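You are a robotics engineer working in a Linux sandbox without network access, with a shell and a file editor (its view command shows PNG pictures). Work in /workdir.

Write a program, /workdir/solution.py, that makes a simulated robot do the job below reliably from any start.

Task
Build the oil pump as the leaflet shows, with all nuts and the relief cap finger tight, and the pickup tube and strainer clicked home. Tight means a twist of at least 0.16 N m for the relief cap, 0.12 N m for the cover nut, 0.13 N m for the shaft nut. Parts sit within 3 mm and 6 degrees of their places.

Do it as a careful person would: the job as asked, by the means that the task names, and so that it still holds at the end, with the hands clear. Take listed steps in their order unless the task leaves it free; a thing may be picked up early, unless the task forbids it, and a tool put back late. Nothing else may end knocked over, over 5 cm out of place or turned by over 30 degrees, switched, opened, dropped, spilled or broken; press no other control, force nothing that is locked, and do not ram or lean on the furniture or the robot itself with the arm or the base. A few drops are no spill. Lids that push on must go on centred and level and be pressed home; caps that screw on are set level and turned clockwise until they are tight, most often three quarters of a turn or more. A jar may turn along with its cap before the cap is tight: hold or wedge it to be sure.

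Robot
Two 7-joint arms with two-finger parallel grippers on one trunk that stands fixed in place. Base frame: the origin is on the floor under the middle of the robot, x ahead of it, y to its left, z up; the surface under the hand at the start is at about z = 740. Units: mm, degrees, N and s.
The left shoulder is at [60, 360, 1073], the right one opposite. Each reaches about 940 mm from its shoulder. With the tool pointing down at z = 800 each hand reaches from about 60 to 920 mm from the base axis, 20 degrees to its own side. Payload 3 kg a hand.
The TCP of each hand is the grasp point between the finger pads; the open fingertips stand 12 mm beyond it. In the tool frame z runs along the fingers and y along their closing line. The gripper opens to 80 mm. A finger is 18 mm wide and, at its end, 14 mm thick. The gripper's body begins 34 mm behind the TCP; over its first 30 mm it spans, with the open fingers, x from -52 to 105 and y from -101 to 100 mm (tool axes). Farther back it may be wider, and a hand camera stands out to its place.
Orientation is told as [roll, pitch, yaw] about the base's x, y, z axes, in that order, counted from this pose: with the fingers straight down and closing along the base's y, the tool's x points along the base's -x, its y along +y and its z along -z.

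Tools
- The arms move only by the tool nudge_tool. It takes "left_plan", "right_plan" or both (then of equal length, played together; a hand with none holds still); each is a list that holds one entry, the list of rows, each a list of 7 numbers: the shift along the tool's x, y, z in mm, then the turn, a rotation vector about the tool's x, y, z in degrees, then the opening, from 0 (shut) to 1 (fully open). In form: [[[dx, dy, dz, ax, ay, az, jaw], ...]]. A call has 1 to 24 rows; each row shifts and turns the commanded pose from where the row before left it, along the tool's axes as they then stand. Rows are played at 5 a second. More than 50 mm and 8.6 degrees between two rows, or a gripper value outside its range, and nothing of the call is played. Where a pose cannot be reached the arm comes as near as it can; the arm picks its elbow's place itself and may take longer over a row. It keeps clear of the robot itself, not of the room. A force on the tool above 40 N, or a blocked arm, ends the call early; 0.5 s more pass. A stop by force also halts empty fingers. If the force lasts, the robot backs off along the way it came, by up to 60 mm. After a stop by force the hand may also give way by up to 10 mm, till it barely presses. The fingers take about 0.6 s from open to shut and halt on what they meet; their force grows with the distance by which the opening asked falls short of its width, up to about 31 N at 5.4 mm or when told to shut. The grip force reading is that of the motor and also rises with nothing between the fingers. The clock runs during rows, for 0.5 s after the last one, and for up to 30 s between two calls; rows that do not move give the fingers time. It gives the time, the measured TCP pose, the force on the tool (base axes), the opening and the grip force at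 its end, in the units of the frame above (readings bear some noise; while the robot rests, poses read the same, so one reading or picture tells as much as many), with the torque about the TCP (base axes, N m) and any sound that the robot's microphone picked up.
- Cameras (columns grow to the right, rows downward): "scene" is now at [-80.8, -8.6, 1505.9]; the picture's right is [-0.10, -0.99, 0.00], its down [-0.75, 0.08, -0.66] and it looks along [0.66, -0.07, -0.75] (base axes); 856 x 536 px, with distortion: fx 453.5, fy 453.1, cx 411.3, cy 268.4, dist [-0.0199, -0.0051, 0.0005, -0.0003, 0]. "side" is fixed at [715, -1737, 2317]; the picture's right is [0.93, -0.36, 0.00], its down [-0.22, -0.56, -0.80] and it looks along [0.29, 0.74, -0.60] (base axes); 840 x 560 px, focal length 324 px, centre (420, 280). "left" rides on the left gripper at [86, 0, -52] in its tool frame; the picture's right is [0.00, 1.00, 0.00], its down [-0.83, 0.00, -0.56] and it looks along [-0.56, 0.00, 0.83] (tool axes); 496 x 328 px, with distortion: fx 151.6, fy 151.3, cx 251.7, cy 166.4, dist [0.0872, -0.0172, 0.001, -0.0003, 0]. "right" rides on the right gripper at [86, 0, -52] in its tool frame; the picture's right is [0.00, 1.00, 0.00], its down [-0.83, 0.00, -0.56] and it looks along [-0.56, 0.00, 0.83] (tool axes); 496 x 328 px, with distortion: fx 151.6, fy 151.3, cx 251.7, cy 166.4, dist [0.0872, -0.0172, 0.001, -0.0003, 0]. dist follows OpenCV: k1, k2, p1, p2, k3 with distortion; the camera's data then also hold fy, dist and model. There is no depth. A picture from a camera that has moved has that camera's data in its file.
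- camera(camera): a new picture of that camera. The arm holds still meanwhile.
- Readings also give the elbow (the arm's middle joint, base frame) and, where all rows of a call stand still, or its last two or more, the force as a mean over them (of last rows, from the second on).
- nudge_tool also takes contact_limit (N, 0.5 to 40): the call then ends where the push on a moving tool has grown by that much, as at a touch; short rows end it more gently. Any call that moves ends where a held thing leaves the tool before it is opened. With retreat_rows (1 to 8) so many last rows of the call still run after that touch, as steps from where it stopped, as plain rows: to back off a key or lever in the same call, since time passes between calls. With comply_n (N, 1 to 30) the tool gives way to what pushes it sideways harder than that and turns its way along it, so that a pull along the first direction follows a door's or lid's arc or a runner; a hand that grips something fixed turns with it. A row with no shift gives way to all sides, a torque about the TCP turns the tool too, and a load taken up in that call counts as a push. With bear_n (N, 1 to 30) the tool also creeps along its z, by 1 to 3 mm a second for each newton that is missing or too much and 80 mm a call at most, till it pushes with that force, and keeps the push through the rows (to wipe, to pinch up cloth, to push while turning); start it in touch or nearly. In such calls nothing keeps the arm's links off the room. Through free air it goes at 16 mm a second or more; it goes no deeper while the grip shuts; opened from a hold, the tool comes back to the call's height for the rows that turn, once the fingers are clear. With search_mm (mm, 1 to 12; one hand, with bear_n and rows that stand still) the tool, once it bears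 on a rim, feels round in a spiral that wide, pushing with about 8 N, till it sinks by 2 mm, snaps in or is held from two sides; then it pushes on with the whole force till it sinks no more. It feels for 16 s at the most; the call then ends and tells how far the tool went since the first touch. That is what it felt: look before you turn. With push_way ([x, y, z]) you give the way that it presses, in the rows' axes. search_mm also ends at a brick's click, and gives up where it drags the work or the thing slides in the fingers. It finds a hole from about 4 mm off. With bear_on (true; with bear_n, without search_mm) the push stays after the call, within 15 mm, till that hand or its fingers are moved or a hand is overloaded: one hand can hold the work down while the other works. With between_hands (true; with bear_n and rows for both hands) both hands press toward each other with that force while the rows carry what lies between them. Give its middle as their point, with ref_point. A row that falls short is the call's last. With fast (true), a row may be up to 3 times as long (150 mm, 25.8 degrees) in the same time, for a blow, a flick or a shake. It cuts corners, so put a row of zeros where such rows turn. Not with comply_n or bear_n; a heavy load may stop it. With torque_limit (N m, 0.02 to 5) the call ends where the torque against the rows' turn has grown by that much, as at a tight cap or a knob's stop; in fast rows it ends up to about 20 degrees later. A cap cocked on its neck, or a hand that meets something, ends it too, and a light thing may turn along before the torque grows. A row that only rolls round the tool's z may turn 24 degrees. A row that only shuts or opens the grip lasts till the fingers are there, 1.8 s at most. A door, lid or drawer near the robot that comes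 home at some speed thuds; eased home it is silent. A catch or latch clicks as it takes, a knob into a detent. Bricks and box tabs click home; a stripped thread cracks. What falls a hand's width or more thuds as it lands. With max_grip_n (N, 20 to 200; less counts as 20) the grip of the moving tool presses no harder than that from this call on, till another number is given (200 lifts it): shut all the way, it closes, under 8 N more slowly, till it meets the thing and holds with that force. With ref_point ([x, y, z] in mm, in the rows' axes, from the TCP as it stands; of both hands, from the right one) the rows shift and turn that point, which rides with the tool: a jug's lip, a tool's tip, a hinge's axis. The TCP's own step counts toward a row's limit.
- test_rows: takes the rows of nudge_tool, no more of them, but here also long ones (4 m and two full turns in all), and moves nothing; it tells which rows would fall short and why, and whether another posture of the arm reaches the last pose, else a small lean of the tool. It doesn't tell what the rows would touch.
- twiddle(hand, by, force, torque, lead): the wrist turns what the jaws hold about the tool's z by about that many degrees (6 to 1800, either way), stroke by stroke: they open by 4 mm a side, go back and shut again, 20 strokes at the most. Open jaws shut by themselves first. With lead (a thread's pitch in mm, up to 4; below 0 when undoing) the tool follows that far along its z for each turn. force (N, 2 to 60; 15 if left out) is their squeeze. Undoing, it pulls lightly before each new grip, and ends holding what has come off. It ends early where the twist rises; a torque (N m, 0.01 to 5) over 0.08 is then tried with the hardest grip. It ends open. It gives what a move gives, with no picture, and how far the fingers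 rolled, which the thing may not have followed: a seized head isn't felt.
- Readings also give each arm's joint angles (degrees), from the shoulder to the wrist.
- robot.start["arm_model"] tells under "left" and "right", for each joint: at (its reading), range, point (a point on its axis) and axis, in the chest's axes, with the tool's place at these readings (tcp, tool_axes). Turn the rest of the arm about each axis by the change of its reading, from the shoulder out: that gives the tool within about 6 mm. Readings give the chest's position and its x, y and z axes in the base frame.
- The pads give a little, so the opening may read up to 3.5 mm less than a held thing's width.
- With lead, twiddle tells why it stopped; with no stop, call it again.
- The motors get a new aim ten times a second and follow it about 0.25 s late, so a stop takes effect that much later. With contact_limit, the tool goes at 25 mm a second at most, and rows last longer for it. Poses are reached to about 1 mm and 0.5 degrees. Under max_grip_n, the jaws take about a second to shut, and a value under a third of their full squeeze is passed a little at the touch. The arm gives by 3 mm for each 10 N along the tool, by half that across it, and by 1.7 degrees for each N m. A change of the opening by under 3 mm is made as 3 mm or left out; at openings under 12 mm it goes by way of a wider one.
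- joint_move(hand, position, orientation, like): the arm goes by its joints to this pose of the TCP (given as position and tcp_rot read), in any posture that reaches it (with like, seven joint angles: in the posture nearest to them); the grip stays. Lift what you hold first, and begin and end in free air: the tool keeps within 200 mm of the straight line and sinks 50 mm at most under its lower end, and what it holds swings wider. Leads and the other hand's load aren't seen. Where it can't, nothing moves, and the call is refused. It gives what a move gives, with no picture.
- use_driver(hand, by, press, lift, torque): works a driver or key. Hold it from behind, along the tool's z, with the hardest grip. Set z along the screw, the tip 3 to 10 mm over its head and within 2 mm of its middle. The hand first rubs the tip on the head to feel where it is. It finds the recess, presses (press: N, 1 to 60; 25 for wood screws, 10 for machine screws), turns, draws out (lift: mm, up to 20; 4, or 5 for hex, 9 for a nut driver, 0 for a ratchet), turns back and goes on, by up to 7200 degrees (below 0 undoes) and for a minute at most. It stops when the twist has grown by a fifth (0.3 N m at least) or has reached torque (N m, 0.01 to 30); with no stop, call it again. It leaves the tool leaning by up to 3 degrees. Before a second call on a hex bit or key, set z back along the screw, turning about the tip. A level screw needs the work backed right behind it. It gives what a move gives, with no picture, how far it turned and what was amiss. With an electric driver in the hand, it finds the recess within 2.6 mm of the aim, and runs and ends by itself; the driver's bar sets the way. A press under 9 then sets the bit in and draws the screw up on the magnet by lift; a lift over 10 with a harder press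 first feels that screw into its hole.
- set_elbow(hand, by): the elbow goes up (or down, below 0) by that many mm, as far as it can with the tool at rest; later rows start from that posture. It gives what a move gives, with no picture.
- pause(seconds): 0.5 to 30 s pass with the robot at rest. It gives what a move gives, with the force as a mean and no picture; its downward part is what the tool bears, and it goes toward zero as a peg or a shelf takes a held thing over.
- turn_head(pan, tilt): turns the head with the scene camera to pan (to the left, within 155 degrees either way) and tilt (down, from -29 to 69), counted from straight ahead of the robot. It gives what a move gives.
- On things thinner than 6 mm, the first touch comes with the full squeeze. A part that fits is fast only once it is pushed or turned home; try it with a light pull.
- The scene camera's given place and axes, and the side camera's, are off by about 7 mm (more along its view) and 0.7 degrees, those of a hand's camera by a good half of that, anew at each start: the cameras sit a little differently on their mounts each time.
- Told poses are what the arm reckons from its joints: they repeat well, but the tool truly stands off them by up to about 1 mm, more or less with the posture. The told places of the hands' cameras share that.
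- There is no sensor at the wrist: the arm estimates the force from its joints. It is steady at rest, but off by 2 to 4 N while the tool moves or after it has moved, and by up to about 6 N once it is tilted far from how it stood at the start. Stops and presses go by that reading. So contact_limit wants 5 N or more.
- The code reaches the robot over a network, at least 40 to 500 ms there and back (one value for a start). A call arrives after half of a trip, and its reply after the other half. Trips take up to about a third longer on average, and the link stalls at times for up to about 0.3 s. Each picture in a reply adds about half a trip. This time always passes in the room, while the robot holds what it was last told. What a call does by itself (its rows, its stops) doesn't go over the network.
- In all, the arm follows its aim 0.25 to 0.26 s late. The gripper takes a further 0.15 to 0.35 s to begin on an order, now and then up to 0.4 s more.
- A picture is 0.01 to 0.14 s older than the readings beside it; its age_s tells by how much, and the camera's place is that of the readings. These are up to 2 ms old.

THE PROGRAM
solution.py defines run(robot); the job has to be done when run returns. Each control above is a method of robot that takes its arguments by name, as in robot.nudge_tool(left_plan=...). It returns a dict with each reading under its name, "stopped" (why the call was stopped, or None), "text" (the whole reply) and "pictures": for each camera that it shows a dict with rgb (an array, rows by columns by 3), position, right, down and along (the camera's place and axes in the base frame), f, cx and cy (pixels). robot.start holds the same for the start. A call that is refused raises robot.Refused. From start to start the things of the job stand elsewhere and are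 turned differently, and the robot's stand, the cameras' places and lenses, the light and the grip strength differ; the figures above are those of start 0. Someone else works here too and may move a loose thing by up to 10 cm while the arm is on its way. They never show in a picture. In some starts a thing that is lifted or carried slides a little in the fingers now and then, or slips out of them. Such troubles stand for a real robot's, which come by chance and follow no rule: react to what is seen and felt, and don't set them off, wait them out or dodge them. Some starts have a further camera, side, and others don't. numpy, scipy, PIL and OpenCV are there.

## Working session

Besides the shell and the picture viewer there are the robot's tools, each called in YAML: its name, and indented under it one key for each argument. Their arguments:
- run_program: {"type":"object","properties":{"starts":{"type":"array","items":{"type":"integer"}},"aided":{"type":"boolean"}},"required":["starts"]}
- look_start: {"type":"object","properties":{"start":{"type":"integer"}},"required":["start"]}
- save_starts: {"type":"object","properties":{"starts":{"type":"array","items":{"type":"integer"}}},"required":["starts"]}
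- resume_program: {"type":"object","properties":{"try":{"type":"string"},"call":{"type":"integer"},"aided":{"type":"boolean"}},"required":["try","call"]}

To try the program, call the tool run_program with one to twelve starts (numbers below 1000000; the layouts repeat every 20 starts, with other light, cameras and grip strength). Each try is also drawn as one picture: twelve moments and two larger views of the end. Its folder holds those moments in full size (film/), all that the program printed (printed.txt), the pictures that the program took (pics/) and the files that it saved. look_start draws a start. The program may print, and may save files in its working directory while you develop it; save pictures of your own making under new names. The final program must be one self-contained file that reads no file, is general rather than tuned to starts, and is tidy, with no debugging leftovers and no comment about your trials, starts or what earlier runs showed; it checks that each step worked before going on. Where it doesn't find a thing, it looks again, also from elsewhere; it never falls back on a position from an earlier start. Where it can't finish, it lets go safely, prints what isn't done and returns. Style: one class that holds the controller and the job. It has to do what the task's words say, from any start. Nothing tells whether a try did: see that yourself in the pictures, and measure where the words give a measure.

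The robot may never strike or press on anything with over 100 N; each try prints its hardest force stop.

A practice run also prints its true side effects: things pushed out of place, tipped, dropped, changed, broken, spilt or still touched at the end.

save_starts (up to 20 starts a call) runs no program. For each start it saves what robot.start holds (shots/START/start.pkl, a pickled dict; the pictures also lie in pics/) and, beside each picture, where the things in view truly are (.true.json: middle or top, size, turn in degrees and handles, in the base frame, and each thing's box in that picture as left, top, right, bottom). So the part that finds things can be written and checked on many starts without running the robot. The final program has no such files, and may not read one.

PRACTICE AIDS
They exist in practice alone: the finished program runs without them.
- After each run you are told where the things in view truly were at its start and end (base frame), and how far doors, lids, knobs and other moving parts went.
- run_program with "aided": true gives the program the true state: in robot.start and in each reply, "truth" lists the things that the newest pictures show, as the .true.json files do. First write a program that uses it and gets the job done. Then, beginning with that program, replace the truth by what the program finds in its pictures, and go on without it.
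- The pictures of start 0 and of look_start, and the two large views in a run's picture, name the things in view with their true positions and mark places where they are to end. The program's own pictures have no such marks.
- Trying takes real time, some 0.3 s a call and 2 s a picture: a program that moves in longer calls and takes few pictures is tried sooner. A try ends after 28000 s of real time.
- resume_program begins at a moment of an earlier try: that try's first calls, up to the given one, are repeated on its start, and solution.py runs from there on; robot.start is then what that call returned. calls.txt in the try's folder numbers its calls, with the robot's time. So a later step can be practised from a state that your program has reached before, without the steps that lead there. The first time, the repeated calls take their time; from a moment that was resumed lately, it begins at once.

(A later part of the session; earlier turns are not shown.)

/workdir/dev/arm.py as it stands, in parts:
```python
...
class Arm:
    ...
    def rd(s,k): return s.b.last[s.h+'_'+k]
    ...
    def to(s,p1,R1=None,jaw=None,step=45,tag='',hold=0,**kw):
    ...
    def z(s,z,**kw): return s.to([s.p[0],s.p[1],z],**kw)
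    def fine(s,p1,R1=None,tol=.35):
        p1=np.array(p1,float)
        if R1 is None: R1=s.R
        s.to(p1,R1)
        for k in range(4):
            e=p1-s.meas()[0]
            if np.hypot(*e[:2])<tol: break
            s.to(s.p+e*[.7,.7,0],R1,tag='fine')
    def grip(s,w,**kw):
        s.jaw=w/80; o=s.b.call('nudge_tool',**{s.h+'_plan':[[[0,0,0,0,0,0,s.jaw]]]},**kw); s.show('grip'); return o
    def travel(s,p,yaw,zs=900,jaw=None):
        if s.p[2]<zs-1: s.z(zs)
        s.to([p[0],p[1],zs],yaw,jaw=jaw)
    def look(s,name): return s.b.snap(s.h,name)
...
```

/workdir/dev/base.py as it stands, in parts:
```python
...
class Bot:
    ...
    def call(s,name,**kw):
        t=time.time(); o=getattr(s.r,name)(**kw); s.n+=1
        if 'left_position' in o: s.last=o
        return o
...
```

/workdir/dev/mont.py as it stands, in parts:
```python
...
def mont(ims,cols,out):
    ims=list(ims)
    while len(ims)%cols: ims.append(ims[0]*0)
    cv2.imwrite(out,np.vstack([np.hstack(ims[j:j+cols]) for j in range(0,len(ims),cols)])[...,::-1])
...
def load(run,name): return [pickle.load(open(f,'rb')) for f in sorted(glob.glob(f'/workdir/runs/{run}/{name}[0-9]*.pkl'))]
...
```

resume_program:
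  try: "runs/016_start0"
  call: 574
  aided: true

```text
start 0: the program ran to its end; ended at 758 s after 51 calls; force stops 1, the hardest at 40 N; side effects: none; picture: runs/018_start0/film.png
truly, at the start (base frame, mm): oil pump body middle [644.0, -20.0, 772.0], turned -3.0 degrees; dowel middle [624.0, 322.0, 765.0], turned -90.0 degrees; dowel middle [624.0, 272.0, 765.0], turned -90.0 degrees; long-shaft gear middle [680.0, 83.0, 790.0], turned 29.0 degrees; short-shaft gear middle [807.0, 189.0, 773.0], turned 51.0 degrees; relief plunger middle [594.0, 75.0, 753.0], turned -53.0 degrees; relief spring middle [533.0, 302.0, 758.0], turned 26.0 degrees; pump cover middle [629.0, -358.0, 752.0], turned 2.0 degrees; flanged bush middle [534.0, 242.0, 752.0], turned -78.0 degrees; flanged bush middle [495.0, 15.0, 752.0], turned 108.0 degrees; drive gear middle [705.0, -209.0, 750.0], turned -137.0 degrees; relief cap middle [545.0, 399.0, 755.0], turned -17.0 degrees; cover nut middle [500.0, -319.0, 745.0], turned 27.0 degrees; cover nut middle [427.0, -238.0, 745.0], turned 17.0 degrees; cover nut middle [579.0, -154.0, 745.0], turned 108.0 degrees; cover nut middle [730.0, -409.0, 745.0], turned -167.0 degrees
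truly, at the end (base frame, mm): oil pump body middle [644.0, -20.0, 772.0], turned -2.0 degrees; dowel middle [674.0, -31.0, 775.0], turned -93.0 degrees; dowel middle [567.0, -17.0, 775.0], turned -93.0 degrees; long-shaft gear middle [603.0, -19.0, 795.0], turned 81.0 degrees; pump cover middle [620.0, -20.0, 792.0], turned -3.0 degrees; flanged bush middle [639.0, -21.0, 799.0], turned -81.0 degrees; drive gear middle [603.0, -19.0, 822.0], turned -105.0 degrees; relief cap middle [718.0, -24.0, 796.0], turned 32.0 degrees; cover nut middle [500.0, -319.0, 745.0], turned 27.0 degrees; cover nut middle [427.0, -238.0, 745.0], turned 17.0 degrees; cover nut middle [562.0, -56.0, 796.0], turned 47.0 degrees; cover nut middle [730.0, -409.0, 745.0], turned -167.0 degrees; shaft nut middle [603.0, -19.0, 837.0], turned -150.0 degrees; pickup tube middle [637.0, 12.0, 834.0], turned -175.0 degrees; strainer middle [505.0, -496.0, 746.0], turned -112.0 degrees; parts block middle [655.0, 247.0, 747.0], turned -90.0 degrees
81.9] [0.5, -32.1, -0.5] F[2.0, 3.8, 4.9] M[0.11, 0.06, 0.1] w52.0 g30.7 j7 89.4 t747.2 
  T [('oil pump ', [644.0, -20.0, 772.0], [740.0, 803.0], -2.0, 0), ('pickup tu', [636.0, 12.0, 843.0], [802.0, 884.0], -175.0, 1), ('strainer', [505.0, -496.0, 746.0], [740.0, 752.0], -112.0, 0)]
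   #35 push  l [635.3, 12.4, 877.1] [0.6, -31.8, -0.6] F[1.4, 3.1, -0.3] M[0.14, 0.1, 0.19] w52.0 g31.0 j7 89.6 t748.5 
  T [('oil pump ', [644.0, -20.0, 772.0], [740.0, 803.0], -2.0, 0), ('pickup tu', [636.0, 12.0, 838.0], [797.0, 880.0], -175.0, 1), ('strainer', [505.0, -496.0, 746.0], [740.0, 752.0], -112.0, 0)]
   #37 push  l [635.3, 12.8, 875.9] [0.3, -31.8, -0.4] F[0.9, 1.7, 0.0] M[0.0, 0.17, 0.18] w52.0 g30.9 j7 89.9 t749.9 
  T [('oil pump ', [644.0, -20.0, 772.0], [740.0, 803.0], -2.0, 0), ('pickup tu', [636.0, 13.0, 837.0], [795.0, 878.0], -175.0, 1), ('strainer', [505.0, -496.0, 746.0], [740.0, 752.0], -112.0, 0)]
   #39 push  l [635.5, 12.5, 874.4] [0.5, -31.9, -0.5] F[1.8, 2.9, 0.0] M[0.1, 0.2, 0.15] w52.0 g30.7 j7 90.0 t751.2 
  T [('oil pump ', [644.0, -20.0, 772.0], [740.0, 803.0], -2.0, 0), ('pickup tu', [636.0, 12.0, 836.0], [794.0, 877.0], -175.0, 1), ('strainer', [505.0, -496.0, 746.0], [740.0, 752.0], -112.0, 0)]
   #41 push  l [635.4, 12.7, 873.4] [0.3, -31.8, -0.4] F[1.2, 1.6, 0.3] M[0.1, 0.21, 0.19] w52.0 g30.8 j7 90.2 t752.5 
  T [('oil pump ', [644.0, -20.0, 772.0], [740.0, 803.0], -2.0, 0), ('pickup tu', [636.0, 12.0, 834.0], [793.0, 876.0], -175.0, 1), ('strainer', [505.0, -496.0, 746.0], [740.0, 752.0], -112.0, 0)]
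   #43 push  l [635.1, 12.8, 873.0] [0.3, -32.0, -0.4] F[2.8, 1.6, 2.8] M[0.1, 0.09, 0.21] w52.0 g30.7 j7 90.8 t753.8 
  T [('oil pump ', [644.0, -20.0, 772.0], [740.0, 803.0], -2.0, 0), ('pickup tu', [636.0, 13.0, 834.0], [792.0, 875.0], -175.0, 1), ('strainer', [505.0, -496.0, 746.0], [740.0, 752.0], -112.0, 0)]
   #45 push  l [635.1, 12.8, 872.7] [0.4, -31.9, -0.5] F[1.6, 2.3, 5.0] M[0.14, 0.16, 0.21] w52.0 g31.5 j7 90.4 t755.1 
  T [('oil pump ', [644.0, -20.0, 772.0], [740.0, 803.0], -2.0, 0), ('pickup tu', [636.0, 12.0, 834.0], [792.0, 875.0], -175.0, 1), ('strainer', [505.0, -496.0, 746.0], [740.0, 752.0], -112.0, 0)]
   #48 grip  l [634.9, 12.7, 872.7] [0.5, -31.9, -0.6] F[1.0, 0.7, 0.2] M[-0.04, 0.14, 0.18] w70.2 g0.1 j7 90.3 t757.1 
  T [('oil pump ', [644.0, -20.0, 772.0], [740.0, 803.0], -2.0, 0), ('pickup tu', [637.0, 12.0, 834.0], [793.0, 875.0], -175.0, 0), ('strainer', [505.0, -496.0, 746.0], [740.0, 752.0], -112.0, 0)]
```

```bash
cd /workdir; cut -c1-260 runs/018_start0/printed.txt | head -90; cat > dev/t1.py <<'E'
import sys; sys.path.insert(0,'/workdir/dev')
from mont import *
D=load('018_start0','t')
mont([d['rgb'][::-1,::-1] for d in D],4,'/workdir/v/a.png')
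E
python dev/t1.py
```

```text
   #3 pre  l [458.1, 42.6, 876.6] [0.0, 44.8, 81.6] F[1.6, -1.4, 0.1] M[0.07, 0.07, -0.03] w79.8 g0.0 j7 47.2 t723.2 
   #8 at  l [446.5, -34.7, 768.8] [-0.1, 45.2, 81.4] F[0.6, 0.7, -0.9] M[-0.16, 0.06, 0.01] w79.8 g0.1 j7 33.4 t727.8 
   #10 grip  l [446.2, -35.1, 768.6] [-0.1, 44.8, 81.4] F[1.7, -0.6, -0.8] M[0.01, 0.12, -0.14] w52.0 g30.3 j7 33.7 t729.6 
  T [('oil pump ', [644.0, -20.0, 772.0], [740.0, 803.0], -2.0, 0), ('pickup tu', [441.0, -72.0, 759.0], [722.0, 796.0], -77.0, 77), ('strainer', [505.0, -496.0, 746.0], [740.0, 752.0], -112.0, 0)]
  T [('oil pump ', [644.0, -20.0, 772.0], [740.0, 803.0], -2.0, 0), ('pickup tu', [441.0, -72.0, 810.0], [772.0, 847.0], -77.0, 77), ('strainer', [505.0, -496.0, 746.0], [740.0, 752.0], -112.0, 0)]
   #18 over  l [635.1, 11.4, 907.8] [0.1, -31.8, -0.4] F[0.7, 1.0, -1.0] M[-0.05, 0.13, 0.1] w52.0 g31.1 j7 85.3 t738.0 
  T [('oil pump ', [644.0, -20.0, 772.0], [740.0, 803.0], -2.0, 0), ('pickup tu', [636.0, 11.0, 869.0], [827.0, 910.0], -175.0, 1), ('strainer', [505.0, -496.0, 746.0], [740.0, 752.0], -112.0, 0)]
  T [('oil pump ', [644.0, -20.0, 772.0], [740.0, 803.0], -2.0, 0), ('pickup tu', [636.0, 12.0, 850.0], [808.0, 891.0], -175.0, 1), ('strainer', [505.0, -496.0, 746.0], [740.0, 752.0], -112.0, 0)]
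   #28 insert stopped in row 6 (left hand): touch l [635.3, 12.9, 882.1] [0.2, -31.8, -0.4] F[0.7, 1.7, 0.6] M[-0.05, 0.03, 0.11] w52.0 g30.9 j7 89.0 t744.4 
  T [('oil pump ', [644.0, -20.0, 772.0], [740.0, 803.0], -2.0, 0), ('pickup tu', [636.0, 13.0, 843.0], [802.0, 885.0], -175.0, 1), ('strainer', [505.0, -496.0, 746.0], [740.0, 752.0], -112.0, 0)]
   #31 push  l [635.3, 12.6, 882.1] [0.4, -31.9, -0.5] F[0.9, 3.6, 3.4] M[0.08, 0.1, 0.12] w52.0 g30.9 j7 89.0 t745.8 
  T [('oil pump ', [644.0, -20.0, 772.0], [740.0, 803.0], -2.0, 0), ('pickup tu', [636.0, 12.0, 843.0], [802.0, 884.0], -175.0, 1), ('strainer', [505.0, -496.0, 746.0], [740.0, 752.0], -112.0, 0)]
   #33 push  l [635.0, 12.7, 881.9] [0.5, -32.1, -0.5] F[2.0, 3.8, 4.9] M[0.11, 0.06, 0.1] w52.0 g30.7 j7 89.4 t747.2 
  T [('oil pump ', [644.0, -20.0, 772.0], [740.0, 803.0], -2.0, 0), ('pickup tu', [636.0, 12.0, 843.0], [802.0, 884.0], -175.0, 1), ('strainer', [505.0, -496.0, 746.0], [740.0, 752.0], -112.0, 0)]
   #35 push  l [635.3, 12.4, 877.1] [0.6, -31.8, -0.6] F[1.4, 3.1, -0.3] M[0.14, 0.1, 0.19] w52.0 g31.0 j7 89.6 t748.5 
  T [('oil pump ', [644.0, -20.0, 772.0], [740.0, 803.0], -2.0, 0), ('pickup tu', [636.0, 12.0, 838.0], [797.0, 880.0], -175.0, 1), ('strainer', [505.0, -496.0, 746.0], [740.0, 752.0], -112.0, 0)]
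   #37 push  l [635.3, 12.8, 875.9] [0.3, -31.8, -0.4] F[0.9, 1.7, 0.0] M[0.0, 0.17, 0.18] w52.0 g30.9 j7 89.9 t749.9 
  T [('oil pump ', [644.0, -20.0, 772.0], [740.0, 803.0], -2.0, 0), ('pickup tu', [636.0, 13.0, 837.0], [795.0, 878.0], -175.0, 1), ('strainer', [505.0, -496.0, 746.0], [740.0, 752.0], -112.0, 0)]
   #39 push  l [635.5, 12.5, 874.4] [0.5, -31.9, -0.5] F[1.8, 2.9, 0.0] M[0.1, 0.2, 0.15] w52.0 g30.7 j7 90.0 t751.2 
  T [('oil pump ', [644.0, -20.0, 772.0], [740.0, 803.0], -2.0, 0), ('pickup tu', [636.0, 12.0, 836.0], [794.0, 877.0], -175.0, 1), ('strainer', [505.0, -496.0, 746.0], [740.0, 752.0], -112.0, 0)]
   #41 push  l [635.4, 12.7, 873.4] [0.3, -31.8, -0.4] F[1.2, 1.6, 0.3] M[0.1, 0.21, 0.19] w52.0 g30.8 j7 90.2 t752.5 
  T [('oil pump ', [644.0, -20.0, 772.0], [740.0, 803.0], -2.0, 0), ('pickup tu', [636.0, 12.0, 834.0], [793.0, 876.0], -175.0, 1), ('strainer', [505.0, -496.0, 746.0], [740.0, 752.0], -112.0, 0)]
   #43 push  l [635.1, 12.8, 873.0] [0.3, -32.0, -0.4] F[2.8, 1.6, 2.8] M[0.1, 0.09, 0.21] w52.0 g30.7 j7 90.8 t753.8 
  T [('oil pump ', [644.0, -20.0, 772.0], [740.0, 803.0], -2.0, 0), ('pickup tu', [636.0, 13.0, 834.0], [792.0, 875.0], -175.0, 1), ('strainer', [505.0, -496.0, 746.0], [740.0, 752.0], -112.0, 0)]
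   #45 push  l [635.1, 12.8, 872.7] [0.4, -31.9, -0.5] F[1.6, 2.3, 5.0] M[0.14, 0.16, 0.21] w52.0 g31.5 j7 90.4 t755.1 
  T [('oil pump ', [644.0, -20.0, 772.0], [740.0, 803.0], -2.0, 0), ('pickup tu', [636.0, 12.0, 834.0], [792.0, 875.0], -175.0, 1), ('strainer', [505.0, -496.0, 746.0], [740.0, 752.0], -112.0, 0)]
   #48 grip  l [634.9, 12.7, 872.7] [0.5, -31.9, -0.6] F[1.0, 0.7, 0.2] M[-0.04, 0.14, 0.18] w70.2 g0.1 j7 90.3 t757.1 
  T [('oil pump ', [644.0, -20.0, 772.0], [740.0, 803.0], -2.0, 0), ('pickup tu', [637.0, 12.0, 834.0], [793.0, 875.0], -175.0, 0), ('strainer', [505.0, -496.0, 746.0], [740.0, 752.0], -112.0, 0)]
```

View /workdir/v/a.png

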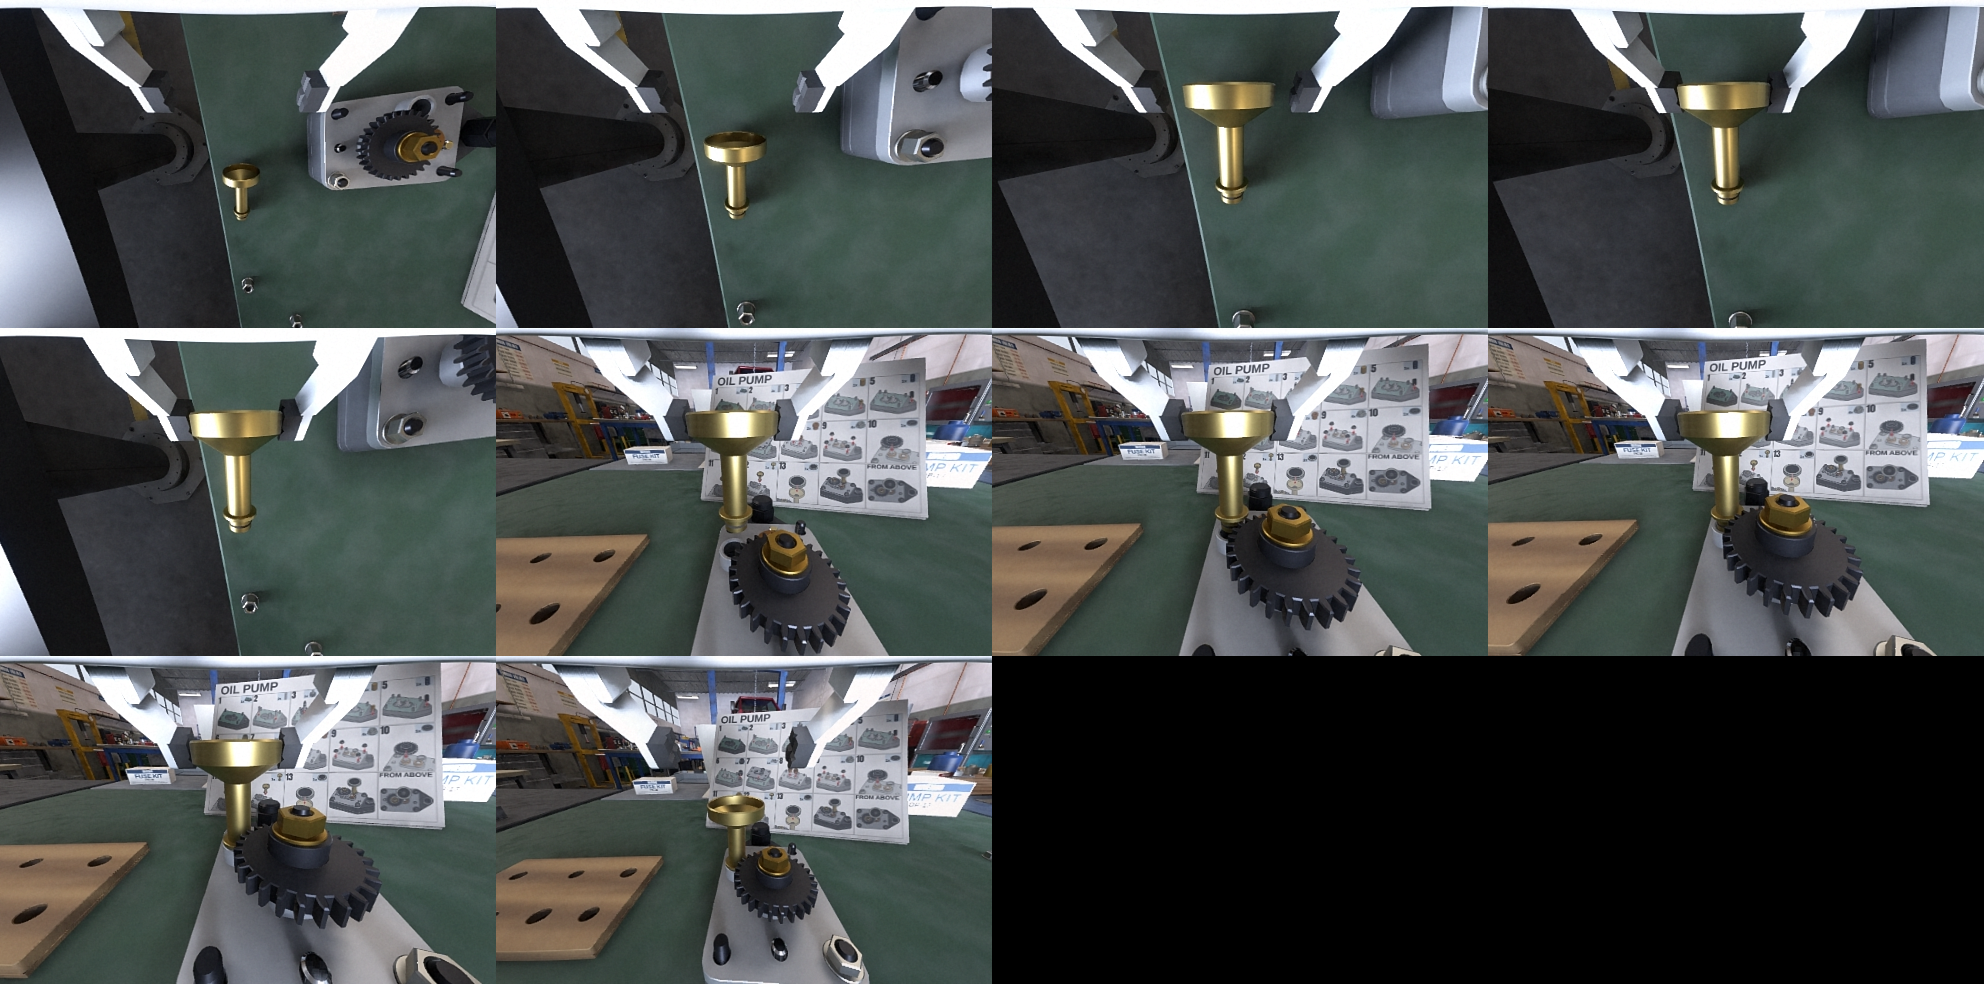

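```bash
cd /workdir
cat > dev/e16.py <<'E'
def tr(b,cam,names):
    o=b.call('camera',camera=cam); print('  T',[(t['name'][:9],t['centre'],t['foot_top_z'],t['yaw'],t['tilt']) for t in o['truth'] if any(n in t['name'] for n in names)])
def run(robot):
    b=Bot(robot); b.call('pause',seconds=.5); L=Arm(b,'left'); R=Arm(b,'right')
    N=['tube','strainer']
    for k in range(8):
        o=L.to(L.p-[0,0,2],hold=2,tag='push'); tr(b,'left',N); print([ (k,v) for k,v in o.items() if not k.startswith(('left','right','chest','head','text','pictures','truth'))])
        if L.rd('contact_force')[2]>28: break
    print(o['text'])
    L.look('t8'); L.grip(70); tr(b,'left',N); L.to(L.p-70*L.R[:,2]); L.to([500,300,980],0)
    R.travel([505,-496],0,jaw=1,zs=950); R.fine([505,-496,790]); R.look('s0'); R.z(753.5); R.grip(0); R.look('s1'); R.z(800); R.look('s2'); tr(b,'right',N)
    R.travel([636.6,12.4],0,zs=930); R.fine([636.6,12.4,894]); R.look('s3'); tr(b,'right',N)
    R.to([*R.p[:2],870],step=1.5,contact_limit=7,tag='insert'); R.look('s4'); tr(b,'right',N)
    for k in range(10):
        o=R.to(R.p-[0,0,2],hold=2,tag='push'); tr(b,'right',N); print([ (k,v) for k,v in o.items() if not k.startswith(('left','right','chest','head','text','pictures','truth'))])
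        if R.rd('contact_force')[2]>28: break
    R.grip(76); R.z(930); R.look('s5'); tr(b,'right',N)
E
cat dev/base.py dev/arm.py dev/e16.py > solution.py; tail -8 runs/018_start0/calls.txt
```

```text
618 753.9 s camera
619 755.1 s nudge_tool
620 755.2 s camera
621 755.5 s camera
622 757.1 s nudge_tool
623 757.2 s camera
624 758.3 s nudge_tool
625 758.4 s camera
```

resume_program:
  try: "runs/018_start0"
  call: 620
  aided: true

```text
start 0: the program ran to its end; ended at 808 s after 65 calls; force stops 0; side effects: none; picture: runs/019_start0/film.png
truly, at the start (base frame, mm): oil pump body middle [644.0, -20.0, 772.0], turned -3.0 degrees; dowel middle [624.0, 322.0, 765.0], turned -90.0 degrees; dowel middle [624.0, 272.0, 765.0], turned -90.0 degrees; long-shaft gear middle [680.0, 83.0, 790.0], turned 29.0 degrees; short-shaft gear middle [807.0, 189.0, 773.0], turned 51.0 degrees; relief plunger middle [594.0, 75.0, 753.0], turned -53.0 degrees; relief spring middle [533.0, 302.0, 758.0], turned 26.0 degrees; pump cover middle [629.0, -358.0, 752.0], turned 2.0 degrees; flanged bush middle [534.0, 242.0, 752.0], turned -78.0 degrees; flanged bush middle [495.0, 15.0, 752.0], turned 108.0 degrees; drive gear middle [705.0, -209.0, 750.0], turned -137.0 degrees; relief cap middle [545.0, 399.0, 755.0], turned -17.0 degrees; cover nut middle [500.0, -319.0, 745.0], turned 27.0 degrees; cover nut middle [427.0, -238.0, 745.0], turned 17.0 degrees; cover nut middle [579.0, -154.0, 745.0], turned 108.0 degrees; cover nut middle [730.0, -409.0, 745.0], turned -167.0 degrees
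truly, at the end (base frame, mm): oil pump body middle [644.0, -20.0, 772.0], turned -2.0 degrees; dowel middle [674.0, -31.0, 775.0], turned -93.0 degrees; dowel middle [567.0, -17.0, 775.0], turned -93.0 degrees; long-shaft gear middle [603.0, -19.0, 795.0], turned 81.0 degrees; short-shaft gear middle [638.0, -20.0, 778.0], turned -36.0 degrees; pump cover middle [620.0, -20.0, 792.0], turned -3.0 degrees; flanged bush middle [639.0, -21.0, 799.0], turned -81.0 degrees; drive gear middle [603.0, -19.0, 822.0], turned -106.0 degrees; relief cap middle [718.0, -24.0, 796.0], turned 32.0 degrees; cover nut middle [500.0, -319.0, 745.0], turned 27.0 degrees; cover nut middle [427.0, -238.0, 745.0], turned 17.0 degrees; cover nut middle [562.0, -56.0, 796.0], turned 47.0 degrees; cover nut middle [730.0, -409.0, 745.0], turned -167.0 degrees; shaft nut middle [603.0, -19.0, 837.0], turned -150.0 degrees; pickup tube middle [637.0, 13.0, 833.0], turned -173.0 degrees; strainer middle [637.0, 13.0, 870.0], turned -112.0 degrees
[637.0, 13.0, 832.0], [791.0, 874.0], -173.0, 0), ('strainer', [637.0, 13.0, 871.0], [865.0, 878.0], -112.0, 0)]
[('stopped', None), ('clock', 797.0), ('stops so far', '1, the hardest at 40 N')]
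   #50 push  r [636.8, 12.9, 878.5] [0.0, -0.1, 0.0] F[-3.3, -3.5, 16.8] M[-0.2, 0.28, 0.01] w56.7 g30.5 j7 26.2 t798.4 
  T [('pickup tu', [637.0, 13.0, 832.0], [791.0, 874.0], -173.0, 0), ('strainer', [637.0, 13.0, 871.0], [865.0, 877.0], -112.0, 0)]
[('stopped', None), ('clock', 798.4), ('stops so far', '1, the hardest at 40 N')]
   #52 push  r [636.9, 12.9, 878.3] [0.0, -0.2, 0.0] F[-4.6, -4.2, 20.0] M[-0.18, 0.25, 0.02] w56.9 g30.7 j7 26.2 t799.7 
  T [('pickup tu', [637.0, 13.0, 832.0], [791.0, 874.0], -173.0, 0), ('strainer', [637.0, 13.0, 871.0], [865.0, 877.0], -112.0, 0)]
[('stopped', None), ('clock', 799.7), ('stops so far', '1, the hardest at 40 N')]
   #54 push  r [637.2, 12.9, 877.7] [0.1, -0.2, 0.0] F[-5.5, -5.0, 21.5] M[-0.17, 0.24, 0.0] w56.9 g30.9 j7 26.2 t801.0 
  T [('pickup tu', [637.0, 13.0, 832.0], [791.0, 874.0], -173.0, 0), ('strainer', [637.0, 13.0, 871.0], [865.0, 878.0], -112.0, 0)]
[('stopped', None), ('clock', 801.0), ('stops so far', '1, the hardest at 40 N')]
   #56 push  r [636.9, 12.7, 876.4] [0.0, -0.3, -0.1] F[-6.9, -4.8, 23.6] M[-0.31, 0.17, -0.04] w56.7 g30.6 j7 26.2 t802.4 ['heard: snap']
  T [('pickup tu', [637.0, 13.0, 832.0], [791.0, 874.0], -173.0, 0), ('strainer', [637.0, 13.0, 870.0], [864.0, 876.0], -112.0, 0)]
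[('stopped', None), ('clock', 802.4), ('heard', 'snap'), ('stops so far', '1, the hardest at 40 N')]
   #58 push  r [637.0, 12.8, 876.3] [0.0, -0.3, -0.1] F[-8.3, -5.8, 27.4] M[-0.32, 0.2, -0.03] w56.7 g30.6 j7 26.2 t803.7 
  T [('pickup tu', [637.0, 13.0, 832.0], [791.0, 874.0], -173.0, 0), ('strainer', [637.0, 13.0, 870.0], [864.0, 876.0], -112.0, 0)]
[('stopped', None), ('clock', 803.7), ('stops so far', '1, the hardest at 40 N')]
   #60 push  r [637.0, 12.8, 876.3] [0.0, -0.4, -0.1] F[-9.9, -6.8, 31.2] M[-0.35, 0.21, -0.04] w56.7 g31.5 j7 26.2 t805.0 
  T [('pickup tu', [637.0, 13.0, 832.0], [791.0, 874.0], -173.0, 0), ('strainer', [637.0, 13.0, 870.0], [864.0, 876.0], -112.0, 0)]
[('stopped', None), ('clock', 805.0), ('stops so far', '1, the hardest at 40 N')]
   #62 grip  r [636.9, 12.7, 876.2] [0.1, -0.4, -0.1] F[1.7, 1.9, 2.1] M[-0.29, 0.13, -0.01] w75.9 g0.0 j7 26.3 t807.2 
  T [('pickup tu', [637.0, 13.0, 833.0], [791.0, 874.0], -173.0, 0), ('strainer', [637.0, 13.0, 870.0], [864.0, 876.0], -112.0, 0)]
```

```bash
cd /workdir; cut -c1-260 runs/019_start0/printed.txt | head -120
```

```text
   #2 push  l [635.3, 12.7, 872.7] [0.4, -31.9, -0.5] F[1.4, 2.7, 9.0] M[0.18, 0.22, 0.21] w52.0 g31.2 j7 90.4 t757.7 
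  T [('pickup tu', [636.0, 12.0, 834.0], [792.0, 875.0], -175.0, 1), ('strainer', [505.0, -496.0, 746.0], [740.0, 752.0], -112.0, 0)]
[('stopped', None), ('clock', 757.7), ('stops so far', '1, the hardest at 40 N')]
   #4 push  l [635.6, 12.7, 872.6] [0.4, -32.0, -0.5] F[1.0, 2.9, 12.4] M[0.22, 0.18, 0.21] w52.0 g31.1 j7 90.6 t759.0 
  T [('pickup tu', [637.0, 12.0, 833.0], [792.0, 875.0], -175.0, 0), ('strainer', [505.0, -496.0, 746.0], [740.0, 752.0], -112.0, 0)]
[('stopped', None), ('clock', 759.0), ('stops so far', '1, the hardest at 40 N')]
   #6 push  l [635.4, 12.6, 872.4] [0.3, -32.2, -0.5] F[1.9, 3.2, 15.3] M[0.19, 0.13, 0.15] w52.0 g31.5 j7 91.2 t760.3 
  T [('pickup tu', [636.0, 12.0, 833.0], [792.0, 875.0], -175.0, 1), ('strainer', [505.0, -496.0, 746.0], [740.0, 752.0], -112.0, 0)]
[('stopped', None), ('clock', 760.3), ('stops so far', '1, the hardest at 40 N')]
   #8 push  l [635.9, 12.6, 871.2] [0.2, -32.3, -0.5] F[2.7, 3.4, 17.9] M[0.05, 0.14, 0.14] w52.0 g30.7 j7 91.3 t761.6 ['heard: snap']
  T [('pickup tu', [637.0, 13.0, 832.0], [791.0, 874.0], -175.0, 0), ('strainer', [505.0, -496.0, 746.0], [740.0, 752.0], -112.0, 0)]
[('stopped', None), ('clock', 761.6), ('heard', 'snap'), ('stops so far', '1, the hardest at 40 N')]
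   #10 push  l [636.0, 12.5, 871.2] [0.2, -32.3, -0.5] F[0.6, 5.0, 22.2] M[0.05, 0.16, 0.11] w52.0 g30.8 j7 91.3 t763.0 
  T [('pickup tu', [637.0, 13.0, 832.0], [791.0, 874.0], -175.0, 0), ('strainer', [505.0, -496.0, 746.0], [740.0, 752.0], -112.0, 0)]
[('stopped', None), ('clock', 763.0), ('stops so far', '1, the hardest at 40 N')]
   #12 push  l [636.0, 12.5, 871.1] [0.0, -32.5, -0.5] F[-0.2, 6.0, 25.6] M[0.04, 0.11, 0.1] w52.0 g30.4 j7 91.7 t764.3 
  T [('pickup tu', [637.0, 13.0, 832.0], [791.0, 874.0], -175.0, 0), ('strainer', [505.0, -496.0, 746.0], [740.0, 752.0], -112.0, 0)]
[('stopped', None), ('clock', 764.3), ('stops so far', '1, the hardest at 40 N')]
   #14 push  l [636.1, 12.5, 869.6] [0.0, -32.7, -0.2] F[-0.3, 6.8, 26.9] M[0.02, 0.09, 0.07] w52.0 g30.8 j7 92.6 t765.6 
  T [('pickup tu', [637.0, 13.0, 832.0], [791.0, 874.0], -174.0, 0), ('strainer', [505.0, -496.0, 746.0], [740.0, 752.0], -112.0, 0)]
[('stopped', None), ('clock', 765.6), ('stops so far', '1, the hardest at 40 N')]
   #16 push  l [636.1, 12.5, 867.8] [-0.1, -32.7, -0.1] F[2.3, 5.7, 26.1] M[0.08, 0.05, 0.11] w52.0 g30.5 j7 93.0 t767.0 
  T [('pickup tu', [637.0, 13.0, 832.0], [791.0, 874.0], -173.0, 0), ('strainer', [505.0, -496.0, 746.0], [740.0, 752.0], -112.0, 0)]
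[('stopped', None), ('clock', 767.0), ('stops so far', '1, the hardest at 40 N')]
clock: 767.0
left_position: [636.1, 12.5, 867.8]
left_tcp_rot: [-0.1, -32.7, -0.1]
left_contact_force: [2.3, 5.7, 26.1]
left_mean force: [2.28, 5.8, 26.51]
left_moment: [0.08, 0.05, 0.11]
left_grip_width: 52.0
left_grasp_force: 30.5
left_joint angles: [14.5, 32.8, 16.4, 110.7, -74.5, 23.2, 93.0]
left_elbow: [284.2, 278.0, 1295.8]
right_position: [560.6, -399.6, 952.1]
right_tcp_rot: [-0.2, 0.1, 0.2]
right_contact_force: [2.2, 0.0, -0.5]
right_mean force: [2.27, -0.01, -0.47]
right_moment: [-0.14, 0.28, -0.03]
right_grip_width: 33.3
right_grasp_force: 0.1
right_joint angles: [26.5, 2.5, -31.0, 135.2, 1.6, 42.8, -5.8]
right_elbow: [155.0, -360.1, 1386.0]
left joints allow a turn about the tool's z of: [300.0, -120.0]
chest position: [-0.4, -0.1, 1073.0]
chest axes: [[1.0, 0.0, 0.0005], [0.0, 1.0, -0.0001], [-0.0005, 0.0001, 1.0]]
head pan, tilt: [-5.9, 48.6]
stops so far: 1, the hardest at 40 N
   #19 grip  l [636.0, 12.5, 867.7] [-0.1, -32.6, -0.1] F[0.5, 0.5, 0.6] M[-0.01, 0.06, 0.18] w69.9 g0.0 j7 93.0 t769.3 
  T [('pickup tu', [637.0, 13.0, 833.0], [791.0, 874.0], -173.0, 0), ('strainer', [505.0, -496.0, 746.0], [740.0, 752.0], -112.0, 0)]
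   #27 grip  r [504.3, -495.6, 753.4] [-0.1, 0.0, 0.0] F[1.5, 0.0, -0.4] M[-0.02, 0.15, -0.06] w56.7 g30.8 j7 -40.7 t778.1 
  T [('pickup tu', [637.0, 13.0, 833.0], [791.0, 874.0], -173.0, 0), ('strainer', [505.0, -496.0, 792.0], [786.0, 798.0], -112.0, 0)]
  T [('pickup tu', [637.0, 13.0, 833.0], [791.0, 874.0], -173.0, 0), ('strainer', [638.0, 13.0, 888.0], [882.0, 894.0], -112.0, 0)]
   #41 insert stopped in row 14 (right hand): touch r [636.7, 12.8, 878.8] [-0.1, 0.0, 0.0] F[2.2, 0.1, 2.1] M[-0.08, 0.17, 0.01] w56.7 g31.1 j7 26.2 t793.0 
  T [('pickup tu', [637.0, 13.0, 833.0], [791.0, 874.0], -173.0, 0), ('strainer', [637.0, 13.0, 872.0], [866.0, 878.0], -112.0, 0)]
   #44 push  r [636.8, 12.9, 878.7] [-0.1, -0.1, 0.0] F[0.9, -0.7, 6.1] M[-0.11, 0.19, 0.01] w56.7 g31.0 j7 26.2 t794.4 
  T [('pickup tu', [637.0, 13.0, 833.0], [791.0, 874.0], -173.0, 0), ('strainer', [637.0, 13.0, 872.0], [865.0, 878.0], -112.0, 0)]
[('stopped', None), ('clock', 794.4), ('stops so far', '1, the hardest at 40 N')]
   #46 push  r [636.8, 12.9, 878.6] [-0.1, -0.1, 0.0] F[-0.7, -1.5, 9.8] M[-0.17, 0.23, 0.01] w56.7 g30.6 j7 26.2 t795.7 
  T [('pickup tu', [637.0, 13.0, 833.0], [791.0, 874.0], -173.0, 0), ('strainer', [637.0, 13.0, 871.0], [865.0, 878.0], -112.0, 0)]
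[('stopped', None), ('clock', 795.7), ('stops so far', '1, the hardest at 40 N')]
   #48 push  r [636.8, 12.9, 878.6] [-0.1, -0.1, 0.0] F[-1.9, -2.6, 13.3] M[-0.17, 0.28, 0.02] w56.7 g30.7 j7 26.2 t797.0 
  T [('pickup tu', [637.0, 13.0, 832.0], [791.0, 874.0], -173.0, 0), ('strainer', [637.0, 13.0, 871.0], [865.0, 878.0], -112.0, 0)]
[('stopped', None), ('clock', 797.0), ('stops so far', '1, the hardest at 40 N')]
   #50 push  r [636.8, 12.9, 878.5] [0.0, -0.1, 0.0] F[-3.3, -3.5, 16.8] M[-0.2, 0.28, 0.01] w56.7 g30.5 j7 26.2 t798.4 
  T [('pickup tu', [637.0, 13.0, 832.0], [791.0, 874.0], -173.0, 0), ('strainer', [637.0, 13.0, 871.0], [865.0, 877.0], -112.0, 0)]
[('stopped', None), ('clock', 798.4), ('stops so far', '1, the hardest at 40 N')]
   #52 push  r [636.9, 12.9, 878.3] [0.0, -0.2, 0.0] F[-4.6, -4.2, 20.0] M[-0.18, 0.25, 0.02] w56.9 g30.7 j7 26.2 t799.7 
  T [('pickup tu', [637.0, 13.0, 832.0], [791.0, 874.0], -173.0, 0), ('strainer', [637.0, 13.0, 871.0], [865.0, 877.0], -112.0, 0)]
[('stopped', None), ('clock', 799.7), ('stops so far', '1, the hardest at 40 N')]
   #54 push  r [637.2, 12.9, 877.7] [0.1, -0.2, 0.0] F[-5.5, -5.0, 21.5] M[-0.17, 0.24, 0.0] w56.9 g30.9 j7 26.2 t801.0 
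  T [('pickup tu', [637.0, 13.0, 832.0], [791.0, 874.0], -173.0, 0), ('strainer', [637.0, 13.0, 871.0], [865.0, 878.0], -112.0, 0)]
[('stopped', None), ('clock', 801.0), ('stops so far', '1, the hardest at 40 N')]
   #56 push  r [636.9, 12.7, 876.4] [0.0, -0.3, -0.1] F[-6.9, -4.8, 23.6] M[-0.31, 0.17, -0.04] w56.7 g30.6 j7 26.2 t802.4 ['heard: snap']
  T [('pickup tu', [637.0, 13.0, 832.0], [791.0, 874.0], -173.0, 0), ('strainer', [637.0, 13.0, 870.0], [864.0, 876.0], -112.0, 0)]
[('stopped', None), ('clock', 802.4), ('heard', 'snap'), ('stops so far', '1, the hardest at 40 N')]
   #58 push  r [637.0, 12.8, 876.3] [0.0, -0.3, -0.1] F[-8.3, -5.8, 27.4] M[-0.32, 0.2, -0.03] w56.7 g30.6 j7 26.2 t803.7 
  T [('pickup tu', [637.0, 13.0, 832.0], [791.0, 874.0], -173.0, 0), ('strainer', [637.0, 13.0, 870.0], [864.0, 876.0], -112.0, 0)]
[('stopped', None), ('clock', 803.7), ('stops so far', '1, the hardest at 40 N')]
   #60 push  r [637.0, 12.8, 876.3] [0.0, -0.4, -0.1] F[-9.9, -6.8, 31.2] M[-0.35, 0.21, -0.04] w56.7 g31.5 j7 26.2 t805.0 
  T [('pickup tu', [637.0, 13.0, 832.0], [791.0, 874.0], -173.0, 0), ('strainer', [637.0, 13.0, 870.0], [864.0, 876.0], -112.0, 0)]
[('stopped', None), ('clock', 805.0), ('stops so far', '1, the hardest at 40 N')]
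   #62 grip  r [636.9, 12.7, 876.2] [0.1, -0.4, -0.1] F[1.7, 1.9, 2.1] M[-0.29, 0.13, -0.01] w75.9 g0.0 j7 26.3 t807.2 
  T [('pickup tu', [637.0, 13.0, 833.0], [791.0, 874.0], -173.0, 0), ('strainer', [637.0, 13.0, 870.0], [864.0, 876.0], -112.0, 0)]
```

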